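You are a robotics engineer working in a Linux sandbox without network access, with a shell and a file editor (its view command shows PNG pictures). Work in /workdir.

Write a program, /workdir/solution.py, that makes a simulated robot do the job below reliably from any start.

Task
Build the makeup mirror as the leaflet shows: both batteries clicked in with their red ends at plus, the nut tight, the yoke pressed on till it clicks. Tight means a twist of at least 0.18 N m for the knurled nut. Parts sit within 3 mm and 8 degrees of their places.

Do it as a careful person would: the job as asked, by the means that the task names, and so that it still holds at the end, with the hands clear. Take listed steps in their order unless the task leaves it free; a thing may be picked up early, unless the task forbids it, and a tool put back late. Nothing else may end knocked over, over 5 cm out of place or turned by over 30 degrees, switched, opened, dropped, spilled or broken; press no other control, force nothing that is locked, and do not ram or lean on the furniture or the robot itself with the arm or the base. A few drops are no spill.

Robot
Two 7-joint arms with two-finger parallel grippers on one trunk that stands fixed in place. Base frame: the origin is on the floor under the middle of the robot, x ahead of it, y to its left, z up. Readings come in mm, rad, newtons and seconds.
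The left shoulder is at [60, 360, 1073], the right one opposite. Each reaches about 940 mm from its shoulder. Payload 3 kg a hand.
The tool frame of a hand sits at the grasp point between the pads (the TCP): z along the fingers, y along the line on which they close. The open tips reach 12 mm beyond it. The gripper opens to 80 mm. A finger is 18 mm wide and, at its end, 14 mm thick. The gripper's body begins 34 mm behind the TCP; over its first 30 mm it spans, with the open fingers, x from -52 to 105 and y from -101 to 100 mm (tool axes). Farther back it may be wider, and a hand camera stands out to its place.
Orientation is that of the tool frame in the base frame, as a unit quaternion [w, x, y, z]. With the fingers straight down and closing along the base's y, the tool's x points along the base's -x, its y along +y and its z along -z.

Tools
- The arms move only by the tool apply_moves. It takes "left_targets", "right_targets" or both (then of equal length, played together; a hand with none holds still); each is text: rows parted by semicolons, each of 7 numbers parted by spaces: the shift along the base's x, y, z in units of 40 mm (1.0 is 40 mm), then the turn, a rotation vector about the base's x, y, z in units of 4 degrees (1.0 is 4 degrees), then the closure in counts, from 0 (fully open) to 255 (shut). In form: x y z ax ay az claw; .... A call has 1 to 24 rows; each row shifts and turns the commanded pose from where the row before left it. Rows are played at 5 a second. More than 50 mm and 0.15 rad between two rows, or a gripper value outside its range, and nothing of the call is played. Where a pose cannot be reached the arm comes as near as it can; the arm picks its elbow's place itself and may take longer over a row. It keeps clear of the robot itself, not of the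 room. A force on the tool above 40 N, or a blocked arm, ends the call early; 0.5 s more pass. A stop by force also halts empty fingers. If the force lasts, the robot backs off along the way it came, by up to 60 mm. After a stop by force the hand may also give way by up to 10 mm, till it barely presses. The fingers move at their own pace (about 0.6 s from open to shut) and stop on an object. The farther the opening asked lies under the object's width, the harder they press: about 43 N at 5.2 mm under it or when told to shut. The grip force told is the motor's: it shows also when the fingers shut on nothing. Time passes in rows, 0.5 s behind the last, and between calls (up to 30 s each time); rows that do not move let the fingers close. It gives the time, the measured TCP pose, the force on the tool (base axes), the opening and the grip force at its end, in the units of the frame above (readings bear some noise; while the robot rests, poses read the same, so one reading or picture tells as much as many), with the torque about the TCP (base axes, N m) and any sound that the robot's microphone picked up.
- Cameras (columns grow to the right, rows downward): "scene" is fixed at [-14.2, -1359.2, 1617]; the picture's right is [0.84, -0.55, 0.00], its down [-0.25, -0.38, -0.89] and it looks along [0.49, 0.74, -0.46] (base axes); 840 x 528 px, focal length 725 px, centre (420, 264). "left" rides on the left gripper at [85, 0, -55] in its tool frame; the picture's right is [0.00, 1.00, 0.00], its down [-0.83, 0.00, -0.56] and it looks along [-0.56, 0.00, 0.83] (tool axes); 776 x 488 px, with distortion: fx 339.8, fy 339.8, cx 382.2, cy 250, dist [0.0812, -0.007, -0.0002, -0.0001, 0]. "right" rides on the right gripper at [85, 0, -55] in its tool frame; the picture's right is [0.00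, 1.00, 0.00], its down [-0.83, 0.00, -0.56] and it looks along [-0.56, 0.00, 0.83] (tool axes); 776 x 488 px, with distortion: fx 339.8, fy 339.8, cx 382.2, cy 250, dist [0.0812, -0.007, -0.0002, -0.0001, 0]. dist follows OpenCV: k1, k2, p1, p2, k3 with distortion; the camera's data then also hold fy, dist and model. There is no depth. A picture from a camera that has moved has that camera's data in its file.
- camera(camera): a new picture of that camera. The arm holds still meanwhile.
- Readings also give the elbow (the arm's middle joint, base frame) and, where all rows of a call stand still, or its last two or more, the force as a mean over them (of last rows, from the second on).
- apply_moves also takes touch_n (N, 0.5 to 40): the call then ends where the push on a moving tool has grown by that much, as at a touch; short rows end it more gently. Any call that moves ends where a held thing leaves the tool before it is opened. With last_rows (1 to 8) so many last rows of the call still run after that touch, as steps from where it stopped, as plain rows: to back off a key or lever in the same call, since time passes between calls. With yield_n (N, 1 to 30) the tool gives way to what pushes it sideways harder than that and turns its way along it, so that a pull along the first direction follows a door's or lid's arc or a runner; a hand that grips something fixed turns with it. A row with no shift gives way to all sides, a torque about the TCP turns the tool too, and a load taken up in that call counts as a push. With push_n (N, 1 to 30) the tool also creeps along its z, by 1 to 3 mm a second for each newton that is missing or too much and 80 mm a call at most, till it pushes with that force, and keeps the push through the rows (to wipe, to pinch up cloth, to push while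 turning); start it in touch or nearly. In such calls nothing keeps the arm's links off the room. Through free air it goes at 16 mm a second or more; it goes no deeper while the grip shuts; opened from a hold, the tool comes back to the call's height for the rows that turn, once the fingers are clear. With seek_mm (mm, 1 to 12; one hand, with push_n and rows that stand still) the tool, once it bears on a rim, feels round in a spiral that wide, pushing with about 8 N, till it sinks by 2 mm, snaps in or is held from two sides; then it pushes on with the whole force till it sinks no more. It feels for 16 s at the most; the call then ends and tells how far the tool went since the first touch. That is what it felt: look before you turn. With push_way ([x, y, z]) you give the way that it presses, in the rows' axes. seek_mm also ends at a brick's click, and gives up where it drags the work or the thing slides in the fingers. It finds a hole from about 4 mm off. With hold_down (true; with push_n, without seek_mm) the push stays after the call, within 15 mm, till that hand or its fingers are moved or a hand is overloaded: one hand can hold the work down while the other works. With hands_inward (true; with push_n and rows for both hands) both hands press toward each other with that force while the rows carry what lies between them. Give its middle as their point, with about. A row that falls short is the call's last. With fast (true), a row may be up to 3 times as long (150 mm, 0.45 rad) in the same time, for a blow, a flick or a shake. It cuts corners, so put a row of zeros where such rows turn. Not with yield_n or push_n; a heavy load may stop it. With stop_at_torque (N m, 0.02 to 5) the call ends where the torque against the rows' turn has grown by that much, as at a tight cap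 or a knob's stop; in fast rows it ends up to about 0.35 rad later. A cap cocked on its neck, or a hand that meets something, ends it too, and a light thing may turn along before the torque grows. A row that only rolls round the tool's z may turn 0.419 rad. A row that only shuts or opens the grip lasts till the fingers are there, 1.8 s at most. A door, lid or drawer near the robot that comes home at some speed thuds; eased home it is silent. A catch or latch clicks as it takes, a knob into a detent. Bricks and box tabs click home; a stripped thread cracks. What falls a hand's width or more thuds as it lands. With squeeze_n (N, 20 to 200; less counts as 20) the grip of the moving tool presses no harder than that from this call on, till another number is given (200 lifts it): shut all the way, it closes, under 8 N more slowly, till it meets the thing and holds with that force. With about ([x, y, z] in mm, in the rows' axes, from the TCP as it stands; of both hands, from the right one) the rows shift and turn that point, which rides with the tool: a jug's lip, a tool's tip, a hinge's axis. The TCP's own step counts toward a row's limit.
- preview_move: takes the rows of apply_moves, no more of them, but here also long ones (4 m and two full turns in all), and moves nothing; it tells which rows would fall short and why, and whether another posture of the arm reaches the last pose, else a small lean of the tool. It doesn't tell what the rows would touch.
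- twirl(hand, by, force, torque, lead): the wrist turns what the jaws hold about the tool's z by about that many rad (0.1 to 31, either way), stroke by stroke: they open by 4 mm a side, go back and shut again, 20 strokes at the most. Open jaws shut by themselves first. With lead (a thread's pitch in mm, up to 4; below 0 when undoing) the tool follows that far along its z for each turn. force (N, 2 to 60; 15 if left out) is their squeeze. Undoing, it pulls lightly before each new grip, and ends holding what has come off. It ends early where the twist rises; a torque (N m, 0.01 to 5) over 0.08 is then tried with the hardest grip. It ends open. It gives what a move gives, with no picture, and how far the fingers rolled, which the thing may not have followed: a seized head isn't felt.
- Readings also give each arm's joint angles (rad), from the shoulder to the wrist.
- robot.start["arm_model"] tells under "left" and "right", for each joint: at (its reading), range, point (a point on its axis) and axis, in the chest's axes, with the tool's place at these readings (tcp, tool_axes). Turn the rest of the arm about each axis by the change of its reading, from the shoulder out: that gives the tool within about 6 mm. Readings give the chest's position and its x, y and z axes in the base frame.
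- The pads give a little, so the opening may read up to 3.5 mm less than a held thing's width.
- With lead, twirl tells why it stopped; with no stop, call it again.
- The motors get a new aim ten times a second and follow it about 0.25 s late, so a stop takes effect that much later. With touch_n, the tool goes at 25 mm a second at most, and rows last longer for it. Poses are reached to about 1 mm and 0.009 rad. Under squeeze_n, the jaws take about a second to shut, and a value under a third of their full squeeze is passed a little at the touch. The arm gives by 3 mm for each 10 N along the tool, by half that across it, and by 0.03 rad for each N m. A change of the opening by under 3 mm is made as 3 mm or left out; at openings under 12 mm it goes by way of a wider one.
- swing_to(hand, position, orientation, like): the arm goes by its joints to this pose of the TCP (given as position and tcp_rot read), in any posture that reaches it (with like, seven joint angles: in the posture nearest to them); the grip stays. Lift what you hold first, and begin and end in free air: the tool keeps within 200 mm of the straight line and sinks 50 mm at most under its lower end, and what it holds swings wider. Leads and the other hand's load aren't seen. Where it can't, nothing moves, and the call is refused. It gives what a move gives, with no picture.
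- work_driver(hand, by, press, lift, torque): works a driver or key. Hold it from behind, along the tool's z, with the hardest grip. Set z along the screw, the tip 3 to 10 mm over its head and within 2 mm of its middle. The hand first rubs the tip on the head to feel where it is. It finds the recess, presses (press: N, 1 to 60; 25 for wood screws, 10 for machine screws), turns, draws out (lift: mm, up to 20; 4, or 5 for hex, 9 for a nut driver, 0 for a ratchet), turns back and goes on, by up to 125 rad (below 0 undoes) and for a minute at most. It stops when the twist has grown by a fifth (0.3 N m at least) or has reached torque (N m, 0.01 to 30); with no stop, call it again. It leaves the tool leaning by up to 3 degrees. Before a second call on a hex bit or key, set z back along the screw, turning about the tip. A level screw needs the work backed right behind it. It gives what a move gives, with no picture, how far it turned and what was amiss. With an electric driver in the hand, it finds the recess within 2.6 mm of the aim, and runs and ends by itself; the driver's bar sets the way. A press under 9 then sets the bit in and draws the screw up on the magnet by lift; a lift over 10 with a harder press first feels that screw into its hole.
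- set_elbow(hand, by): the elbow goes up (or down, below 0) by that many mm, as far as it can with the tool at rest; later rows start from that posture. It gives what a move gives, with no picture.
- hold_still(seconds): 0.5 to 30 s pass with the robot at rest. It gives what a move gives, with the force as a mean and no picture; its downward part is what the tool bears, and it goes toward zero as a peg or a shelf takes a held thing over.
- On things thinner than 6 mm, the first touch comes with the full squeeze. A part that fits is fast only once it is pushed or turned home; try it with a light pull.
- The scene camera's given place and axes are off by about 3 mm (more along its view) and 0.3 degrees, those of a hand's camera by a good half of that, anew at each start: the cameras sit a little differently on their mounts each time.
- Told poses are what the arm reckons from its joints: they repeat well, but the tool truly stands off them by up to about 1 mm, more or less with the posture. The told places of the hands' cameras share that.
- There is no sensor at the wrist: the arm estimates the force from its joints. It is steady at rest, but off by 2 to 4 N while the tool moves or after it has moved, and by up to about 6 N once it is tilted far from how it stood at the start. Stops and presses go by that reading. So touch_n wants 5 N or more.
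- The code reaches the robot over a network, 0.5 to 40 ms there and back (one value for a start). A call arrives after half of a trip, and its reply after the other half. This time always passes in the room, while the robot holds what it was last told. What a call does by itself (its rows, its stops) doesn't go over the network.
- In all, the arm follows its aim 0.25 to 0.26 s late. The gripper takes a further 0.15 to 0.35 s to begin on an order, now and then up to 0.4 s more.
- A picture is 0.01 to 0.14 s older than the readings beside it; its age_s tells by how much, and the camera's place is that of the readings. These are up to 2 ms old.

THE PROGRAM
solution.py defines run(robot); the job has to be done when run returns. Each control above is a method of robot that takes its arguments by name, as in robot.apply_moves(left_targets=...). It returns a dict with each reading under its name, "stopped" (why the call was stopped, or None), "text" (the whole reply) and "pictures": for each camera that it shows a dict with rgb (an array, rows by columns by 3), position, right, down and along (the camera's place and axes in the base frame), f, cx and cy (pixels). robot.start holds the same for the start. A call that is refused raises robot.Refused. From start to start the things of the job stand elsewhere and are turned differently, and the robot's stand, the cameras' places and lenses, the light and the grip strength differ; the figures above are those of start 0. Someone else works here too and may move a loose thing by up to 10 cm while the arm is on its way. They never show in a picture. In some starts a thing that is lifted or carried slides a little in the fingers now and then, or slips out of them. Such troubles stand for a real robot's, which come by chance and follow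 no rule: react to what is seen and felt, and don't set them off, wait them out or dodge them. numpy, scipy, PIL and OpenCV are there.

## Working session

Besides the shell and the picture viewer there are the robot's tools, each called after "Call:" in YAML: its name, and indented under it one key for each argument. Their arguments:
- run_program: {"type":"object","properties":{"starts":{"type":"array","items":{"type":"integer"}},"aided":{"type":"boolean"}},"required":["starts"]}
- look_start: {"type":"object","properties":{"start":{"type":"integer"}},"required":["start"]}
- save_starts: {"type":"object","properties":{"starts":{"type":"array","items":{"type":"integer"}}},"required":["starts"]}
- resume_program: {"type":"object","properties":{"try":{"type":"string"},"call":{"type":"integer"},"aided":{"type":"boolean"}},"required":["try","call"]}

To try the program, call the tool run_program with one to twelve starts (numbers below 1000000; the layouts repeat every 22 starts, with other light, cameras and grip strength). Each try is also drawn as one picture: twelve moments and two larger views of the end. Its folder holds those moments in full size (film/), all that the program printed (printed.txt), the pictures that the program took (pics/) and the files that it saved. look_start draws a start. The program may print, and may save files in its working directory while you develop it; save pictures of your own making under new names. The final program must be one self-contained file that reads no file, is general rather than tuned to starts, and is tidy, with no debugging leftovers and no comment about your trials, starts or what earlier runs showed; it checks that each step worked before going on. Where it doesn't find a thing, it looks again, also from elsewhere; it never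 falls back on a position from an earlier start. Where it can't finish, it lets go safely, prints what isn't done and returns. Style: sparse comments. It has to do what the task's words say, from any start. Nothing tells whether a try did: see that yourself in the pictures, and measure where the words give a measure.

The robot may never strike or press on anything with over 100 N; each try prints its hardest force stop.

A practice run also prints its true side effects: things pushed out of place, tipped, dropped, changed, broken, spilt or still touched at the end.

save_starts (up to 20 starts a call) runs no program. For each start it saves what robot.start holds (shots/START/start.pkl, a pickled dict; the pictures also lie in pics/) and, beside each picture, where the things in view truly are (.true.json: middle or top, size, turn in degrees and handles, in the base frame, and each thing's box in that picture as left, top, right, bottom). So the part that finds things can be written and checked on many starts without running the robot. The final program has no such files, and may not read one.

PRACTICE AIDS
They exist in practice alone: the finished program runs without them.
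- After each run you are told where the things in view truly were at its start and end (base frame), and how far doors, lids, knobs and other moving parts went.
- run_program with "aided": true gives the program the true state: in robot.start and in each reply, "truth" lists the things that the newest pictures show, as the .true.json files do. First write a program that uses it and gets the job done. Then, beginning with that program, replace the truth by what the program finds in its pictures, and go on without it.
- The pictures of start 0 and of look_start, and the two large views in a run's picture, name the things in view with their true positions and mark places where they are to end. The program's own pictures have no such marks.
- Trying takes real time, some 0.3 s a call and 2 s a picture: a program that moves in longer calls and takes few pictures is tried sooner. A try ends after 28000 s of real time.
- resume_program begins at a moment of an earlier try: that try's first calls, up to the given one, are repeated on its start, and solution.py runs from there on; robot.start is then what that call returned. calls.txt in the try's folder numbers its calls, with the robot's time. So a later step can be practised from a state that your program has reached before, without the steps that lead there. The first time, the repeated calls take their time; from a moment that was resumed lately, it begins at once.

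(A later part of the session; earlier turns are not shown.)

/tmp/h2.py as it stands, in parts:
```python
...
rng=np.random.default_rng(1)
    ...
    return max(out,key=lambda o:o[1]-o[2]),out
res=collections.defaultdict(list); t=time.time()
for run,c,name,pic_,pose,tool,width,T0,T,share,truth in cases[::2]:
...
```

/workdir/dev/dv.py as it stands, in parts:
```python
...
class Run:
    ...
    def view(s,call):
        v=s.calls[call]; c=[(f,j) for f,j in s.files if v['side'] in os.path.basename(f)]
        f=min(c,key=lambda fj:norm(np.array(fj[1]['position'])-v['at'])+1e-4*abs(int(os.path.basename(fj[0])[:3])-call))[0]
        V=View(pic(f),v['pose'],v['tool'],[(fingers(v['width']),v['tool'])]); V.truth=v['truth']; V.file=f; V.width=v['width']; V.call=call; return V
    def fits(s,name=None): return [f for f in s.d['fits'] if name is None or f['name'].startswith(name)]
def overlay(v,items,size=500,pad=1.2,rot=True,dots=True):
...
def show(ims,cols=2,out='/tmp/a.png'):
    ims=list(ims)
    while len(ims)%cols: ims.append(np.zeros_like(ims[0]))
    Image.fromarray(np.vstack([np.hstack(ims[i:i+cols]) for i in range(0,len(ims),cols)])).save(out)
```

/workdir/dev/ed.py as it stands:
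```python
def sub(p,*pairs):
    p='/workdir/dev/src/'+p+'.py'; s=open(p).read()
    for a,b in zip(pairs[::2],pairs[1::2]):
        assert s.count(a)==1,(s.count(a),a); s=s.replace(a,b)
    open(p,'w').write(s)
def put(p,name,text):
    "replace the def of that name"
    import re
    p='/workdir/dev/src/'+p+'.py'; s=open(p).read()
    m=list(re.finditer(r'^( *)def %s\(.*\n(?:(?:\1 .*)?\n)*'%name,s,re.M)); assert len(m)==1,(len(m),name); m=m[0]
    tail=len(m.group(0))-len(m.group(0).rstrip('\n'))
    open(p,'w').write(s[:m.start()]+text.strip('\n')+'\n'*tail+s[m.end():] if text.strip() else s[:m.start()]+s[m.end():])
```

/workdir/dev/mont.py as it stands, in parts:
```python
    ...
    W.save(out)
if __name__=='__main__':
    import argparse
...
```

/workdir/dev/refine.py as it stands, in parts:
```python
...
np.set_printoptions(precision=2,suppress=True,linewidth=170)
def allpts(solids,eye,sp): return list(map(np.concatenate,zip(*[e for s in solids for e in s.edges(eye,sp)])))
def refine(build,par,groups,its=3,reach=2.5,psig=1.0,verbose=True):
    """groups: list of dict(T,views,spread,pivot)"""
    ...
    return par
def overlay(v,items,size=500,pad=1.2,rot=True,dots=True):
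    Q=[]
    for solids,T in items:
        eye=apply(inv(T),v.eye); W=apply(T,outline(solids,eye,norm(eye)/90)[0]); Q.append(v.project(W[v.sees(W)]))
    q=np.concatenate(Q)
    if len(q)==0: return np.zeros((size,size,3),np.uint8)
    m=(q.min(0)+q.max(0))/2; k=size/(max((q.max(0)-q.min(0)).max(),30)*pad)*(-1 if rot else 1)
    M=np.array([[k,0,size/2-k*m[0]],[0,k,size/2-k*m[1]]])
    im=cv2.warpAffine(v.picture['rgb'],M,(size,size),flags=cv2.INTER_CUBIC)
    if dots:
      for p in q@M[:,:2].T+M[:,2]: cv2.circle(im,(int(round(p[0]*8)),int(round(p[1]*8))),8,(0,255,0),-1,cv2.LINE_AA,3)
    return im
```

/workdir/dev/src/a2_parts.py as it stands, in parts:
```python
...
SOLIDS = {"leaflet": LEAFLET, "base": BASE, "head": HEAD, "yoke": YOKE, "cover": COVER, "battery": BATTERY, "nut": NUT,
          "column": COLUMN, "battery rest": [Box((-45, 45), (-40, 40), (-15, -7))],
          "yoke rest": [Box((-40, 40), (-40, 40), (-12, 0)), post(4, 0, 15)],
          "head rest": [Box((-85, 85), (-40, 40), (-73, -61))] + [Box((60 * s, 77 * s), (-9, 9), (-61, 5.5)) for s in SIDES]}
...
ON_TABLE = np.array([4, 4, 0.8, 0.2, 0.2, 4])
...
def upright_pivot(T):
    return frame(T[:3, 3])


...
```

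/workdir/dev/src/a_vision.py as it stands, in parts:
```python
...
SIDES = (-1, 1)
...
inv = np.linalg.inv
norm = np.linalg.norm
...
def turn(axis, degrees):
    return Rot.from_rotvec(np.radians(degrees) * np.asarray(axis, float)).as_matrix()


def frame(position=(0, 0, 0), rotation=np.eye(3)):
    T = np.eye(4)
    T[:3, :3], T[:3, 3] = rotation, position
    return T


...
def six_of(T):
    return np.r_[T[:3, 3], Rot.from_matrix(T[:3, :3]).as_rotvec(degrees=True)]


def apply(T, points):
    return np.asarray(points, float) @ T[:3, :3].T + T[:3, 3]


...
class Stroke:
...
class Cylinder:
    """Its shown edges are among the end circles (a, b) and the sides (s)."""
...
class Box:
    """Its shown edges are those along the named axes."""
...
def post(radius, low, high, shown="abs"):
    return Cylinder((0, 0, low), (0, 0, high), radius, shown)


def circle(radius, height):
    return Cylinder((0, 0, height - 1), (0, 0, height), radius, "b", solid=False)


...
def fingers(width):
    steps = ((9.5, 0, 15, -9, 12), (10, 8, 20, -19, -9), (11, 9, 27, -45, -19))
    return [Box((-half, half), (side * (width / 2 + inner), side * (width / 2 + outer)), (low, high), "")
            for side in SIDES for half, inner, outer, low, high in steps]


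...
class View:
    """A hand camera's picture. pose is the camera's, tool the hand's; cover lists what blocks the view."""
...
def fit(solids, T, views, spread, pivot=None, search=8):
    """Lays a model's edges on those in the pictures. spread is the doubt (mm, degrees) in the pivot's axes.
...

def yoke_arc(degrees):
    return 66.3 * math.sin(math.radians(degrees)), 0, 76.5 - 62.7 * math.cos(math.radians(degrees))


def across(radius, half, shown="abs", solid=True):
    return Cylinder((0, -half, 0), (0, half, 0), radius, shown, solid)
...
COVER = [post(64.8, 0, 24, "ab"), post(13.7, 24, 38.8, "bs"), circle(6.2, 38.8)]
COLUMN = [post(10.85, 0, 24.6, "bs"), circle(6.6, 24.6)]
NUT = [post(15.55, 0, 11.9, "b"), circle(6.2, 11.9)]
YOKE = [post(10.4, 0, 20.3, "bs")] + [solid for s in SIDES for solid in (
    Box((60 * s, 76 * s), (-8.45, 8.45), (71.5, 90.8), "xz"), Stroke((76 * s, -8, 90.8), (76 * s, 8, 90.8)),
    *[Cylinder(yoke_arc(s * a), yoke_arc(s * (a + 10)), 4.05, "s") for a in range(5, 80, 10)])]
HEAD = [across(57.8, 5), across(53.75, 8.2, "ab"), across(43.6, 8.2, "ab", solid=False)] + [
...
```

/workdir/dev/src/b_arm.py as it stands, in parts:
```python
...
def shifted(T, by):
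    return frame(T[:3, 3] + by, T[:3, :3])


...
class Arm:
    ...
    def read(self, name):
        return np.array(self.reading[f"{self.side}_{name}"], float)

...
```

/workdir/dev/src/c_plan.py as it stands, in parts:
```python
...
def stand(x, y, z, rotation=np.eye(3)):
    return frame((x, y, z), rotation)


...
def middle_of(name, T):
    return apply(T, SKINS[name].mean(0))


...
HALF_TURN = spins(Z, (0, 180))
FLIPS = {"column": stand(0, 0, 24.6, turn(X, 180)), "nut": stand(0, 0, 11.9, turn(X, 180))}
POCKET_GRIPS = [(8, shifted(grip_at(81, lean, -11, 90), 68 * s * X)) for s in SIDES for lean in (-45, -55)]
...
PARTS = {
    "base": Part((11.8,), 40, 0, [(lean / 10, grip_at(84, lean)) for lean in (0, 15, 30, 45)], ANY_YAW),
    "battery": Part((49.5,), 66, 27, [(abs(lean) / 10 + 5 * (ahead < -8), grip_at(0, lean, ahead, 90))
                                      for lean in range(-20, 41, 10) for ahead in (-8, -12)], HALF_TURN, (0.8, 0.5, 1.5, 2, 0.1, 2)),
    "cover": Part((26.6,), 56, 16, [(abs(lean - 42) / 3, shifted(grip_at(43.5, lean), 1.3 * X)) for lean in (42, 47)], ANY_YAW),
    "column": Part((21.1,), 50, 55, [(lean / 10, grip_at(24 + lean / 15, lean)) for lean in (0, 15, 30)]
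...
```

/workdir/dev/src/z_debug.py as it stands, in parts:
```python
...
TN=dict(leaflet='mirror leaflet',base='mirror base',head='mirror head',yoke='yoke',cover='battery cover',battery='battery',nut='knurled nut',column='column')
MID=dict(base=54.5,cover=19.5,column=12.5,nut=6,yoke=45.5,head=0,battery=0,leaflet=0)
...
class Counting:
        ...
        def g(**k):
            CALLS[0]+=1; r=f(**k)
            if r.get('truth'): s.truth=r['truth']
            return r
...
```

View /tmp/a.png

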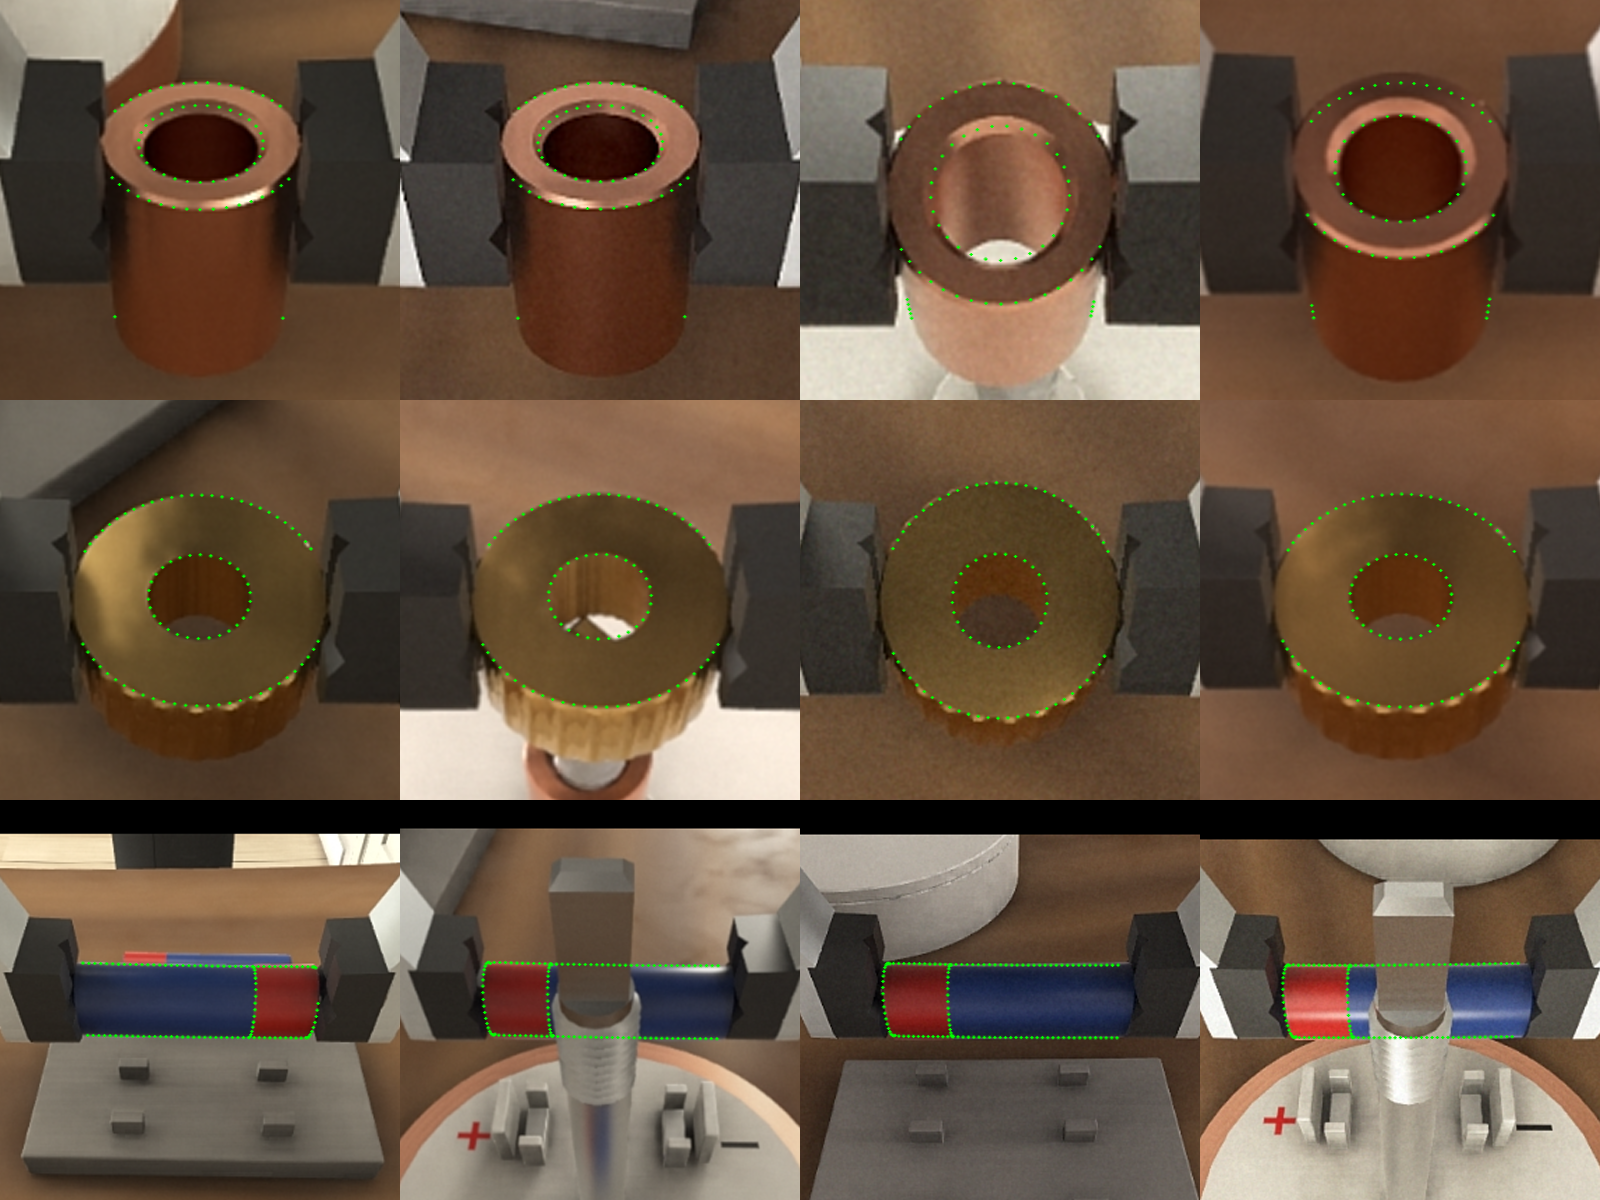

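```bash
cd /workdir; cat > /tmp/h5.py <<'E'
exec(open('/tmp/h2.py').read().split('res=coll')[0])
src=open('/workdir/dev/refine.py').read(); exec(src[src.index('def allpts'):src.index('def overlay')])
def groups(name):
    G=[]
    for run,c,n,pic_,pose,tool,width,T0,T,share,truth in cases:
        if n==name:
            v=View(pic_,pose,tool,[(fingers(width),tool)])
            G.append(dict(T=T0,views=[v],spread=np.array([1,0.5,1,1.5,1.5,2.5]),pivot=tool,search=12,truth=[t for t in truth if t['name']==TN[name]][0]))
    return G
def report(G,name):
    e=np.array([apply(inv(frame(rotation=g['pivot'][:3,:3])),apply(g['fit'],MID[name]*Z)-g['truth']['centre']) for g in G]); print('err tool frame',e.mean(0),e.std(0))
if __name__=='__main__':
    G=groups('column')
    refine(lambda r,z1,ri:[post(r,0,z1,'bs'),circle(ri,z1)],dict(r=10.85,z1=24.6,ri=6.6),G,1); report(G,'column')
    refine(lambda r,z0,z1,ri,rc,zc:[post(r,z0,z1,'abs'),circle(ri,z1-.2),circle(rc,zc)],dict(r=10.9,z0=.6,z1=24.1,ri=6.2,rc=7.4,zc=25),G,3,psig=.3); report(G,'column')
    refine(lambda r,z0,z1,ri,rc,zc,ro:[post(r,z0,z1,'abs'),circle(ri,z1-.2),circle(rc,zc),circle(ro,zc)],dict(r=10.9,z0=.6,z1=24.1,ri=6.2,rc=7.4,zc=25,ro=10.3),G,3,psig=.3); report(G,'column')
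    G=groups('yoke')
    def yoke(r,a,b,zc,hr,hz):
        arc=lambda d:(a*math.sin(math.radians(d)),0,zc-b*math.cos(math.radians(d)))
        return [post(hr, 0, hz, "bs")] + [solid for s in SIDES for solid in (
    Box((60 * s, 76 * s), (-8.45, 8.45), (71.5, 90.8), "xz"), Stroke((76 * s, -8, 90.8), (76 * s, 8, 90.8)),
    *[Cylinder(arc(s * d), arc(s * (d + 10)), r, "s") for d in range(5, 80, 10)])]
    refine(yoke,dict(r=4.05,a=66.3,b=62.7,zc=76.5,hr=10.4,hz=20.3),G,5,reach=4); report(G,'yoke')
E
python3 /tmp/h5.py
```

```text
0 share 0.607 min 0.44 res 0.398 r=10.87, z1=24.32, ri=6.59
  sigma r 0.04 z1 0.25 ri 0.03
err tool frame [-0.12  0.75  0.46] [1.32 0.75 0.7 ]
0 share 0.701 min 0.62 res 0.343 r=10.85, z0=0.52, z1=24.17, ri=6.15, rc=7.25, zc=24.94
1 share 0.726 min 0.65 res 0.317 r=10.87, z0=0.50, z1=24.22, ri=6.12, rc=7.23, zc=24.94
2 share 0.736 min 0.68 res 0.325 r=10.89, z0=0.47, z1=24.25, ri=6.11, rc=7.22, zc=24.94
  sigma r 0.03 z0 0.17 z1 0.14 ri 0.02 rc 0.02 zc 0.14
err tool frame [0.04 0.66 0.37] [0.88 0.73 0.54]
0 share 0.698 min 0.63 res 0.426 r=10.89, z0=0.51, z1=24.21, ri=6.15, rc=7.25, zc=24.96, ro=10.43
1 share 0.755 min 0.66 res 0.315 r=10.91, z0=0.50, z1=24.25, ri=6.13, rc=7.23, zc=24.95, ro=10.45
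2 share 0.760 min 0.66 res 0.311 r=10.92, z0=0.49, z1=24.27, ri=6.11, rc=7.23, zc=24.94, ro=10.45
  sigma r 0.03 z0 0.17 z1 0.14 ri 0.02 rc 0.02 zc 0.14 ro 0.03
err tool frame [0.02 0.66 0.39] [0.83 0.73 0.58]
0 share 0.511 min 0.38 res 0.732 r=4.08, a=66.17, b=62.85, zc=77.06, hr=10.35, hz=20.94
1 share 0.528 min 0.45 res 0.747 r=4.13, a=66.05, b=63.39, zc=77.44, hr=10.28, hz=20.98
2 share 0.540 min 0.45 res 0.734 r=4.16, a=65.93, b=63.60, zc=77.53, hr=10.24, hz=20.99
3 share 0.548 min 0.45 res 0.726 r=4.19, a=65.78, b=63.99, zc=77.84, hr=10.19, hz=21.01
4 share 0.558 min 0.45 res 0.709 r=4.23, a=65.72, b=64.39, zc=78.15, hr=10.15, hz=21.02
  sigma r 0.01 a 0.18 b 0.27 zc 0.29 hr 0.03 hz 0.21
err tool frame [1.36 0.02 0.41] [1.22 1.17 0.86]
```

```bash
cd /workdir; cat > /tmp/h6.py <<'E'
exec(open('/workdir/dev/dv.py').read())
ims=[]
for run in ('026_start0','026_start7'):
    R=Run(run)
    fs=[f for f in R.fits('yoke') if f['name']=='yoke']
    print([(f['call'],round(f['share'],2)) for f in fs])
    for f in (fs[0],fs[1],fs[-1]):
        v=R.view(f['call']); ims.append(overlay(v,[(YOKE,f['T'])],size=520,pad=1.1))
show(ims,3)
E
python3 /tmp/h6.py
```

```text
[(239, np.float64(0.61)), (241, np.float64(0.53)), (246, np.float64(0.51)), (248, np.float64(0.54)), (263, np.float64(0.71))]
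[(236, np.float64(0.57)), (238, np.float64(0.49)), (243, np.float64(0.45)), (245, np.float64(0.47)), (260, np.float64(0.67))]
```

View /tmp/a.png

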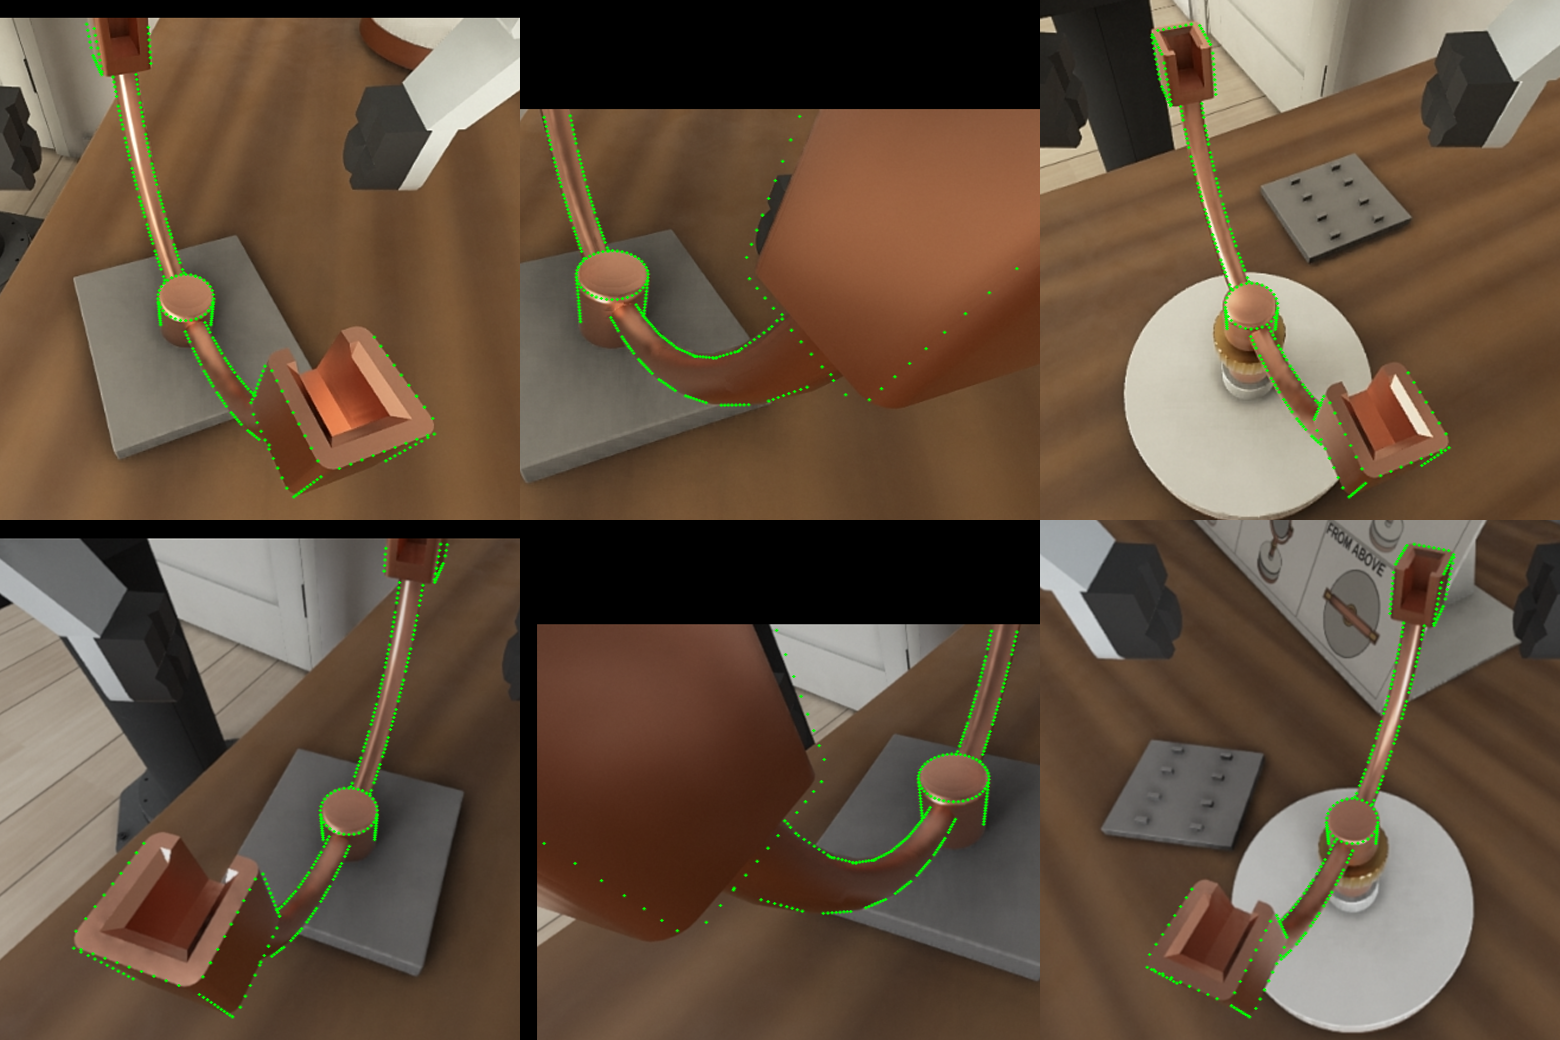

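```bash
cd /workdir; cat > /tmp/h7.py <<'E'
__name__='x'; exec(open('/tmp/h5.py').read())
G=groups('yoke'); del cases
for g in G: g['spread']=np.array([.7,0.5,.7,1.5,1.5,2.5])
H=[]
for run in sorted(glob.glob('/workdir/runs/02[56]_start*')):
    R=Run(os.path.basename(run)); fs=[f for f in R.fits('yoke') if f['name']=='yoke']
    if len(fs)<5: continue
    for f in (fs[0],fs[-1]):
        v=R.view(f['call']); H.append(dict(T=f['T'],views=[v],spread=np.array([2,2,1,.3,.3,2]),search=6))
def yoke(r,a,b,zc,hr,hz,x0,x1,y,z0,z1):
    arc=lambda d:(a*math.sin(math.radians(d)),0,zc-b*math.cos(math.radians(d)))
    return [post(hr, 0.3, hz, "abs")] + [solid for s in SIDES for solid in (
    Box((x0 * s, x1 * s), (-y, y), (z0, z1), "xz"), Stroke((x1 * s, -8, z1), (x1 * s, 8, z1)),
    *[Cylinder(arc(s * d), arc(s * (d + 10)), r, "s") for d in range(5, 80, 10)])]
p=refine(yoke,dict(r=4.3,a=66,b=64.4,zc=78.2,hr=10.15,hz=21,x0=60,x1=76,y=8.45,z0=71.5,z1=90.8),G+H,10,reach=3); report(G,'yoke')
print(np.mean([g['share'] for g in G]),np.mean([g['share'] for g in H]))
show([overlay(g['views'][0],[(yoke(**p),g['fit'])],size=520,pad=1.1) for g in (G[0],G[5],G[10],H[0],H[3],H[6])],3)
E
python3 /tmp/h7.py
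```

```text
0 share 0.602 min 0.41 res 0.579 r=4.27, a=66.35, b=64.70, zc=78.81, hr=10.22, hz=21.14, x0=60.27, x1=76.14, y=8.47, z0=71.91, z1=90.96
1 share 0.607 min 0.46 res 0.570 r=4.24, a=66.51, b=64.81, zc=79.05, hr=10.27, hz=21.11, x0=60.33, x1=76.13, y=8.47, z0=72.05, z1=91.01
2 share 0.607 min 0.45 res 0.571 r=4.23, a=66.56, b=64.84, zc=79.14, hr=10.31, hz=21.07, x0=60.34, x1=76.12, y=8.46, z0=72.11, z1=91.07
3 share 0.604 min 0.45 res 0.573 r=4.22, a=66.55, b=64.91, zc=79.24, hr=10.33, hz=21.03, x0=60.34, x1=76.10, y=8.44, z0=72.22, z1=91.19
4 share 0.601 min 0.46 res 0.573 r=4.21, a=66.55, b=65.04, zc=79.39, hr=10.36, hz=21.01, x0=60.31, x1=76.05, y=8.43, z0=72.27, z1=91.24
5 share 0.600 min 0.45 res 0.575 r=4.20, a=66.54, b=65.17, zc=79.52, hr=10.38, hz=20.97, x0=60.27, x1=75.98, y=8.42, z0=72.31, z1=91.31
6 share 0.599 min 0.45 res 0.577 r=4.19, a=66.47, b=65.20, zc=79.55, hr=10.40, hz=20.93, x0=60.23, x1=75.93, y=8.42, z0=72.35, z1=91.34
7 share 0.597 min 0.45 res 0.577 r=4.18, a=66.43, b=65.38, zc=79.71, hr=10.41, hz=20.90, x0=60.19, x1=75.87, y=8.41, z0=72.37, z1=91.35
8 share 0.597 min 0.43 res 0.572 r=4.18, a=66.39, b=65.58, zc=79.91, hr=10.43, hz=20.88, x0=60.16, x1=75.84, y=8.41, z0=72.43, z1=91.40
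9 share 0.598 min 0.43 res 0.569 r=4.17, a=66.37, b=65.75, zc=80.06, hr=10.45, hz=20.83, x0=60.14, x1=75.80, y=8.40, z0=72.46, z1=91.43
  sigma r 0.01 a 0.10 b 0.22 zc 0.23 hr 0.02 hz 0.04 x0 0.10 x1 0.11 y 0.02 z0 0.13 z1 0.11
err tool frame [1.62 0.07 0.46] [1.12 1.21 0.82]
0.5457139444823456 0.6637744516753152
```

View /tmp/a.png

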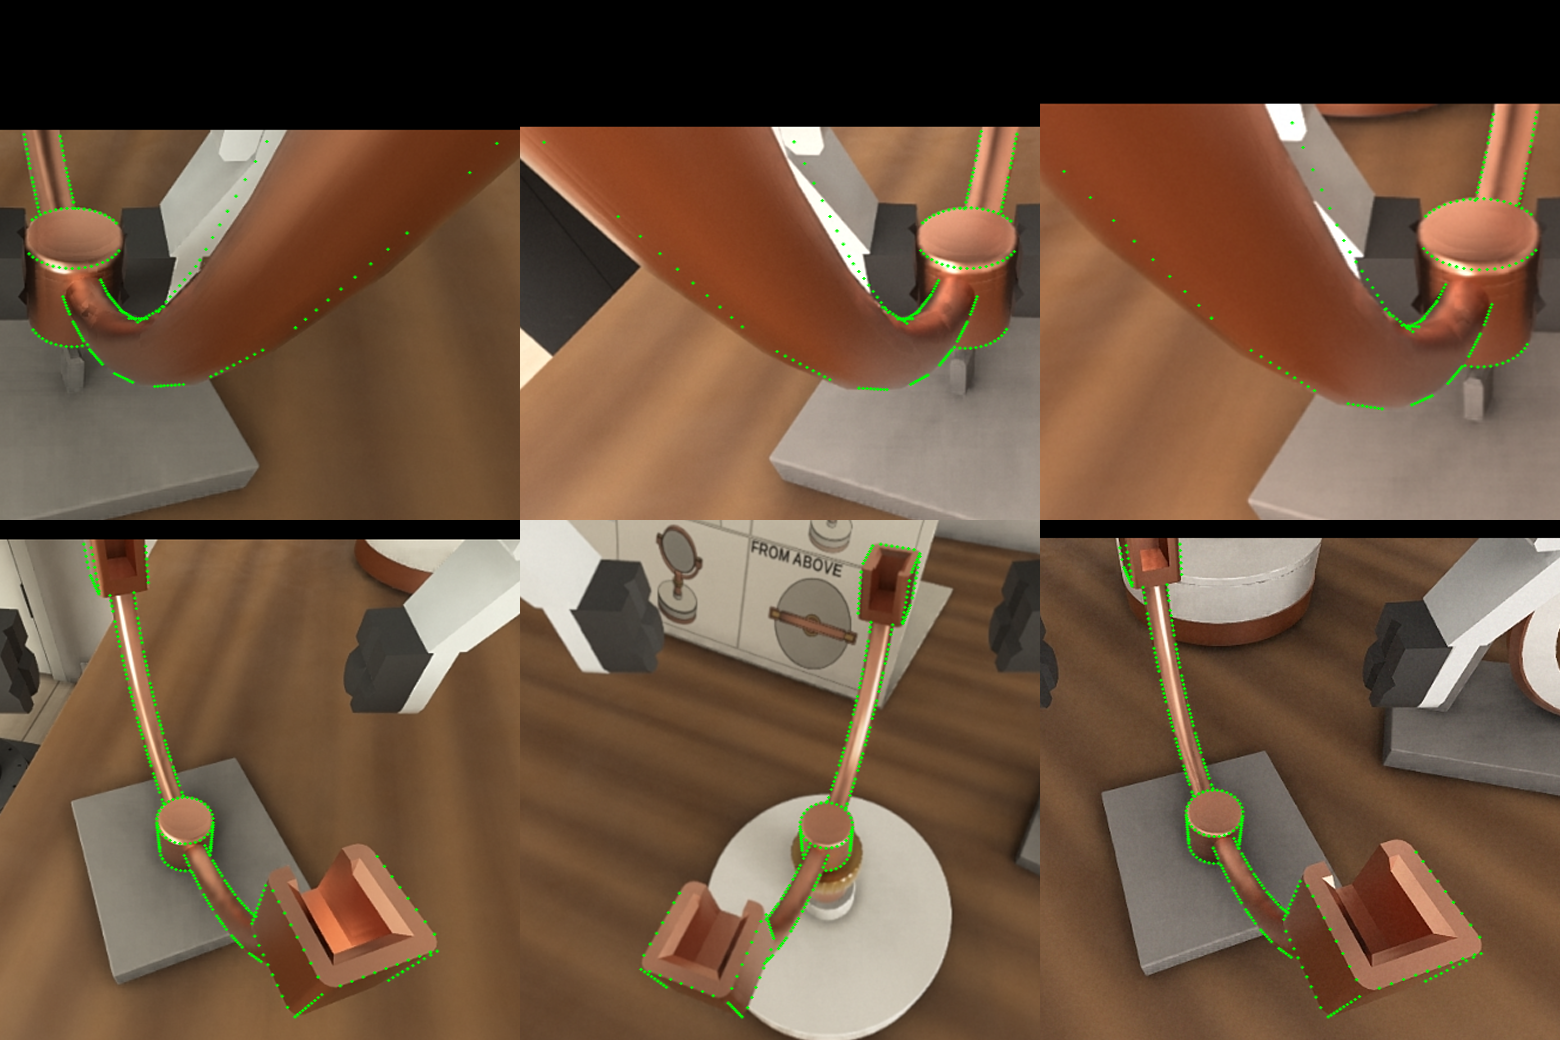

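```bash
cd /workdir; cat > /tmp/h8.py <<'E'
exec(open('/tmp/h7.py').read().split('def yoke')[0])
def yoke(r,a,b,zc,hr,hz,x0,x1,y,z0,z1,q):
    arc=lambda d:np.array((a*math.sin(math.radians(d)),0,-b*math.cos(math.radians(d))))*(1+q/60*math.sin(math.radians(2*d))**2)+zc*Z
    return [post(hr, 0.3, hz, "abs")] + [solid for s in SIDES for solid in (
    Box((x0 * s, x1 * s), (-y, y), (z0, z1), "xz"), Stroke((x1 * s, -8, z1), (x1 * s, 8, z1)),
    *[Cylinder(arc(s * d), arc(s * (d + 10)), r, "s") for d in range(5, 80, 10)])]
for a,b,zc in((68,66,80.5),(68,60,74.5),(68.5,68,82.5)):
    p=dict(r=4.2,a=a,b=b,zc=zc,hr=10.4,hz=20.6,x0=60,x1=76,y=8.45,z0=72,z1=91,q=0)
    p=refine(yoke,p,G[::2]+H[::2],3,reach=8,verbose=False)
    p=refine(yoke,p,G[::2]+H[::2],3,reach=3,verbose=False); print({k:round(v,2) for k,v in p.items()}); report(G[::2],'yoke')
    print(np.mean([g['share'] for g in G[::2]]),np.mean([g['share'] for g in H[::2]]))
show([overlay(g['views'][0],[(yoke(**p),g['fit'])],size=520,pad=1.1) for g in (G[0],G[4],G[10],H[0],H[2],H[6])],3)
E
python3 /tmp/h8.py
```

```text
{'r': np.float64(4.06), 'a': np.float64(67.68), 'b': np.float64(65.84), 'zc': np.float64(79.34), 'hr': np.float64(10.5), 'hz': np.float64(20.76), 'x0': np.float64(60.25), 'x1': np.float64(75.89), 'y': np.float64(8.43), 'z0': np.float64(72.96), 'z1': np.float64(91.72), 'q': np.float64(-1.33)}
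err tool frame [ 1.71 -0.07  0.47] [1.05 0.94 0.78]
0.6370226253200225 0.651691643461068
{'r': np.float64(4.05), 'a': np.float64(67.51), 'b': np.float64(63.3), 'zc': np.float64(76.68), 'hr': np.float64(10.44), 'hz': np.float64(20.89), 'x0': np.float64(60.16), 'x1': np.float64(75.83), 'y': np.float64(8.46), 'z0': np.float64(72.78), 'z1': np.float64(91.48), 'q': np.float64(-1.59)}
err tool frame [ 1.45 -0.07  0.52] [1.07 0.92 0.77]
0.6244592552496263 0.638068941347754
{'r': np.float64(4.07), 'a': np.float64(67.82), 'b': np.float64(66.7), 'zc': np.float64(80.31), 'hr': np.float64(10.51), 'hz': np.float64(20.74), 'x0': np.float64(60.25), 'x1': np.float64(75.88), 'y': np.float64(8.43), 'z0': np.float64(72.99), 'z1': np.float64(91.76), 'q': np.float64(-1.18)}
err tool frame [ 1.75 -0.08  0.46] [1.06 0.96 0.8 ]
0.6343258705229793 0.6509544990915929
```

```bash
cd /workdir; cat > /tmp/h9.py <<'E'
exec(open('/tmp/h8.py').read().split('for a,b,zc')[0])
for nm,S in (('old',YOKE),('new',yoke(4.06,67.7,66,79.5,10.45,20.7,60.2,75.9,8.45,72.5,91.3,-1.3)),('simple',yoke(4.06,67.4,66.5,80.7,10.45,20.7,60.2,75.9,8.45,72.5,91.3,0)),('s2',yoke(4.06,67,66,80,10.45,20.7,60.2,75.9,8.45,72.5,91.3,0))):
  for wide in (1,2.5):
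    r=[fit(S,g['T'],g['views'],wide*np.array(PARTS['yoke'].doubt),g['pivot'],12) for g in G]
    d=np.array([six_of(inv(g['pivot'])@T@inv(inv(g['pivot'])@g['T'])) for g,(T,s) in zip(G,r)])
    print(nm,wide,'%.2f'%np.mean([s for T,s in r]),d.mean(0),d.std(0))
  r=[fit(S,g['T'],g['views'],ON_TABLE,upright_pivot(g['T']),12) for g in H]; print('  rest %.2f'%np.mean([s for T,s in r]),np.mean([six_of(inv(g['T'])@T) for g,(T,s) in zip(H,r)],0))
E
python3 /tmp/h9.py
```

```text
old 1 0.51 [ 0.13  0.02 -0.79  0.03  0.76  0.15] [0.48 0.29 0.73 0.53 0.83 0.99]
old 2.5 0.52 [ 0.31  0.03 -0.92  0.11  0.9   0.16] [0.97 0.27 0.93 0.65 0.92 1.01]
  rest 0.66 [-0.02 -0.01  0.02 -0.03 -0.01  0.01]
new 1 0.63 [ 0.38  0.04 -0.34 -0.07  0.11  0.13] [0.61 0.16 0.67 0.68 0.51 1.04]
new 2.5 0.64 [ 0.25  0.03 -0.27 -0.04  0.06  0.1 ] [1.03 0.18 0.86 0.74 0.65 1.07]
  rest 0.68 [-0.25  0.01 -0.16 -0.03  0.06 -0.  ]
simple 1 0.54 [ 0.33  0.02 -0.41  0.03  0.67  0.12] [0.61 0.24 0.66 0.53 0.48 1.01]
simple 2.5 0.54 [ 0.24 -0.   -0.38 -0.03  0.65  0.18] [0.98 0.25 0.85 0.58 0.66 1.  ]
  rest 0.67 [-0.18  0.01 -0.23 -0.02  0.04 -0.  ]
s2 1 0.55 [ 0.36  0.   -0.44 -0.02  0.78  0.15] [0.59 0.2  0.65 0.44 0.48 0.99]
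s2 2.5 0.55 [ 0.24  0.01 -0.39 -0.01  0.74  0.13] [0.99 0.2  0.84 0.46 0.64 0.99]
  rest 0.67 [-0.17  0.   -0.23 -0.03  0.04 -0.  ]
```

```bash
cd /workdir; cat > /tmp/e.py <<'E'
import sys; sys.path.insert(0,'/workdir/dev')
from ed import *
put('a_vision','yoke_arc','''
def yoke_arc(degrees):
    a = math.radians(degrees)
    return np.array([67.7 * math.sin(a), 0, -66 * math.cos(a)]) * (1 - 0.022 * math.sin(2 * a) ** 2) + 79.5 * Z
''')
sub('a_vision','COLUMN = [post(10.85, 0, 24.6, "bs"), circle(6.6, 24.6)]','COLUMN = [post(10.92, 0.5, 24.27), circle(6.11, 24.1), circle(7.23, 24.95), circle(10.45, 24.95)]',
'YOKE = [post(10.4, 0, 20.3, "bs")]','YOKE = [post(10.45, 0.3, 20.7)]',
'Box((60 * s, 76 * s), (-8.45, 8.45), (71.5, 90.8), "xz"), Stroke((76 * s, -8, 90.8), (76 * s, 8, 90.8)),','Box((60.2 * s, 76 * s), (-8.45, 8.45), (72.5, 91.3), "xz"), Stroke((76 * s, -8, 91.3), (76 * s, 8, 91.3)),','yoke_arc(s * (a + 10)), 4.05','yoke_arc(s * (a + 10)), 4.06')
sub('c_plan','stand(0, 0, 24.6, turn(X, 180))','stand(0, 0, 24.8, turn(X, 180))')
E
python3 /tmp/e.py; dev/mk; cat > /tmp/h2b.py <<'E'
exec(open('/tmp/h2.py').read().split('def search')[0])
def search(name,view,T0):
    d=np.array(PARTS[name].doubt); out=[(*fit(SOLIDS[name],T0,[view],d,view.tool,12),0)]
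    for drop in (4,11,18,25):
        T,s=fit(SOLIDS[name],shifted(T0,-drop*Z),[view],d*(1.5,1,1.5,1,2,1),view.tool,30)
        T,s=fit(SOLIDS[name],T,[view],d,view.tool,8)
        out.append((T,s,0.1))
    return max(out,key=lambda o:o[1]-o[2]),out
res=collections.defaultdict(list); t=time.time()
for run,c,name,pic_,pose,tool,width,T0,T,share,truth in cases:
    if name in('cover','base') and c%3: continue
    v=View(pic_,pose,tool,[(fingers(width),tool)])
    if run=='026_start6' and name=='head':
        (Tb,s,p),out=search(name,v,T0); tr=[t for t in truth if 'head' in t['name']][0]; print(c,Tb[:3,3]-tr['centre'],s,np.array([o[1] for o in out])); continue
    for d in (0,rng.uniform(4,12),rng.uniform(12,24)):
        P=T0 if d==0 else shifted(tool@frame(rotation=turn(Y,rng.normal()*3*(name!='battery')))@inv(tool)@T,d*Z+tool[:3,0]*rng.normal()*1)
        (Tb,s,p),out=search(name,v,P)
        if d==0: T=out[0][0]
        e=norm(middle_of(name,Tb)-middle_of(name,T)); res[name,0 if d==0 else 1 if d<12 else 2].append((e,s,share,max(o[1] for o in out[1:])-out[0][1]))
        if d==0 and e>1.5: print('false',run,c,name,'%.1f'%e,np.array([o[1] for o in out]))
for k in sorted(res):
    a=np.array(res[k]); print(k,len(a),'med %.1f'%np.median(a[:,0]),'>2.5: %d'%(a[:,0]>2.5).sum(),'>5: %d'%(a[:,0]>5).sum(),'share %.2f min %.2f'%(a[:,1].mean(),a[:,1].min()),'max gain %.2f'%a[:,3].max(),'bad shares',np.round(a[a[:,0]>5,1],2))
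print(time.time()-t)
E
python3 /tmp/h2b.py
```

```text
1667 lines
277 [ 0.93 -0.83 -0.37] 0.5153076492863231 [0.28 0.33 0.43 0.51 0.52]
279 [ 0.15  0.37 -0.21] 0.7515223754273014 [0.31 0.37 0.6  0.75 0.75]
281 [ 0.9  -0.62 -0.29] 0.7624828838905046 [0.46 0.69 0.74 0.66 0.76]
288 [ 0.24 -0.41 -0.2 ] 0.5434645280640678 [0.35 0.54 0.54 0.46 0.44]
291 [ 0.8  -1.22  0.21] 0.5057977112102798 [0.51 0.5  0.51 0.45 0.34]
('base', 0) 3 med 0.0 >2.5: 0 >5: 0 share 0.78 min 0.74 max gain 0.00 bad shares []
('base', 1) 3 med 0.0 >2.5: 0 >5: 0 share 0.78 min 0.74 max gain 0.49 bad shares []
('base', 2) 3 med 0.0 >2.5: 0 >5: 0 share 0.78 min 0.74 max gain 0.56 bad shares []
('battery', 0) 50 med 0.0 >2.5: 0 >5: 0 share 0.75 min 0.55 max gain 0.09 bad shares []
('battery', 1) 50 med 1.0 >2.5: 12 >5: 0 share 0.76 min 0.53 max gain 0.79 bad shares []
('battery', 2) 50 med 0.7 >2.5: 8 >5: 0 share 0.77 min 0.58 max gain 0.87 bad shares []
('column', 0) 28 med 0.0 >2.5: 0 >5: 0 share 0.76 min 0.66 max gain 0.00 bad shares []
('column', 1) 28 med 0.0 >2.5: 0 >5: 0 share 0.76 min 0.66 max gain 0.72 bad shares []
('column', 2) 28 med 0.1 >2.5: 1 >5: 1 share 0.76 min 0.64 max gain 0.79 bad shares [0.64]
('cover', 0) 23 med 0.0 >2.5: 0 >5: 0 share 0.79 min 0.73 max gain 0.00 bad shares []
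('cover', 1) 23 med 0.0 >2.5: 0 >5: 0 share 0.79 min 0.73 max gain 0.66 bad shares []
('cover', 2) 23 med 0.0 >2.5: 0 >5: 0 share 0.79 min 0.72 max gain 0.76 bad shares []
('head', 0) 14 med 0.0 >2.5: 0 >5: 0 share 0.81 min 0.71 max gain 0.05 bad shares []
('head', 1) 14 med 0.1 >2.5: 0 >5: 0 share 0.79 min 0.67 max gain 0.17 bad shares []
('head', 2) 14 med 0.0 >2.5: 0 >5: 0 share 0.82 min 0.70 max gain 0.62 bad shares []
('nut', 0) 27 med 0.0 >2.5: 0 >5: 0 share 0.79 min 0.66 max gain 0.05 bad shares []
('nut', 1) 27 med 0.4 >2.5: 0 >5: 0 share 0.80 min 0.66 max gain 0.81 bad shares []
('nut', 2) 27 med 0.3 >2.5: 1 >5: 1 share 0.81 min 0.66 max gain 0.88 bad shares [0.99]
('yoke', 0) 28 med 0.0 >2.5: 0 >5: 0 share 0.63 min 0.54 max gain 0.09 bad shares []
('yoke', 1) 28 med 0.1 >2.5: 1 >5: 0 share 0.64 min 0.55 max gain 0.56 bad shares []
('yoke', 2) 28 med 0.1 >2.5: 1 >5: 0 share 0.64 min 0.56 max gain 0.63 bad shares []
99.38333415985107
```

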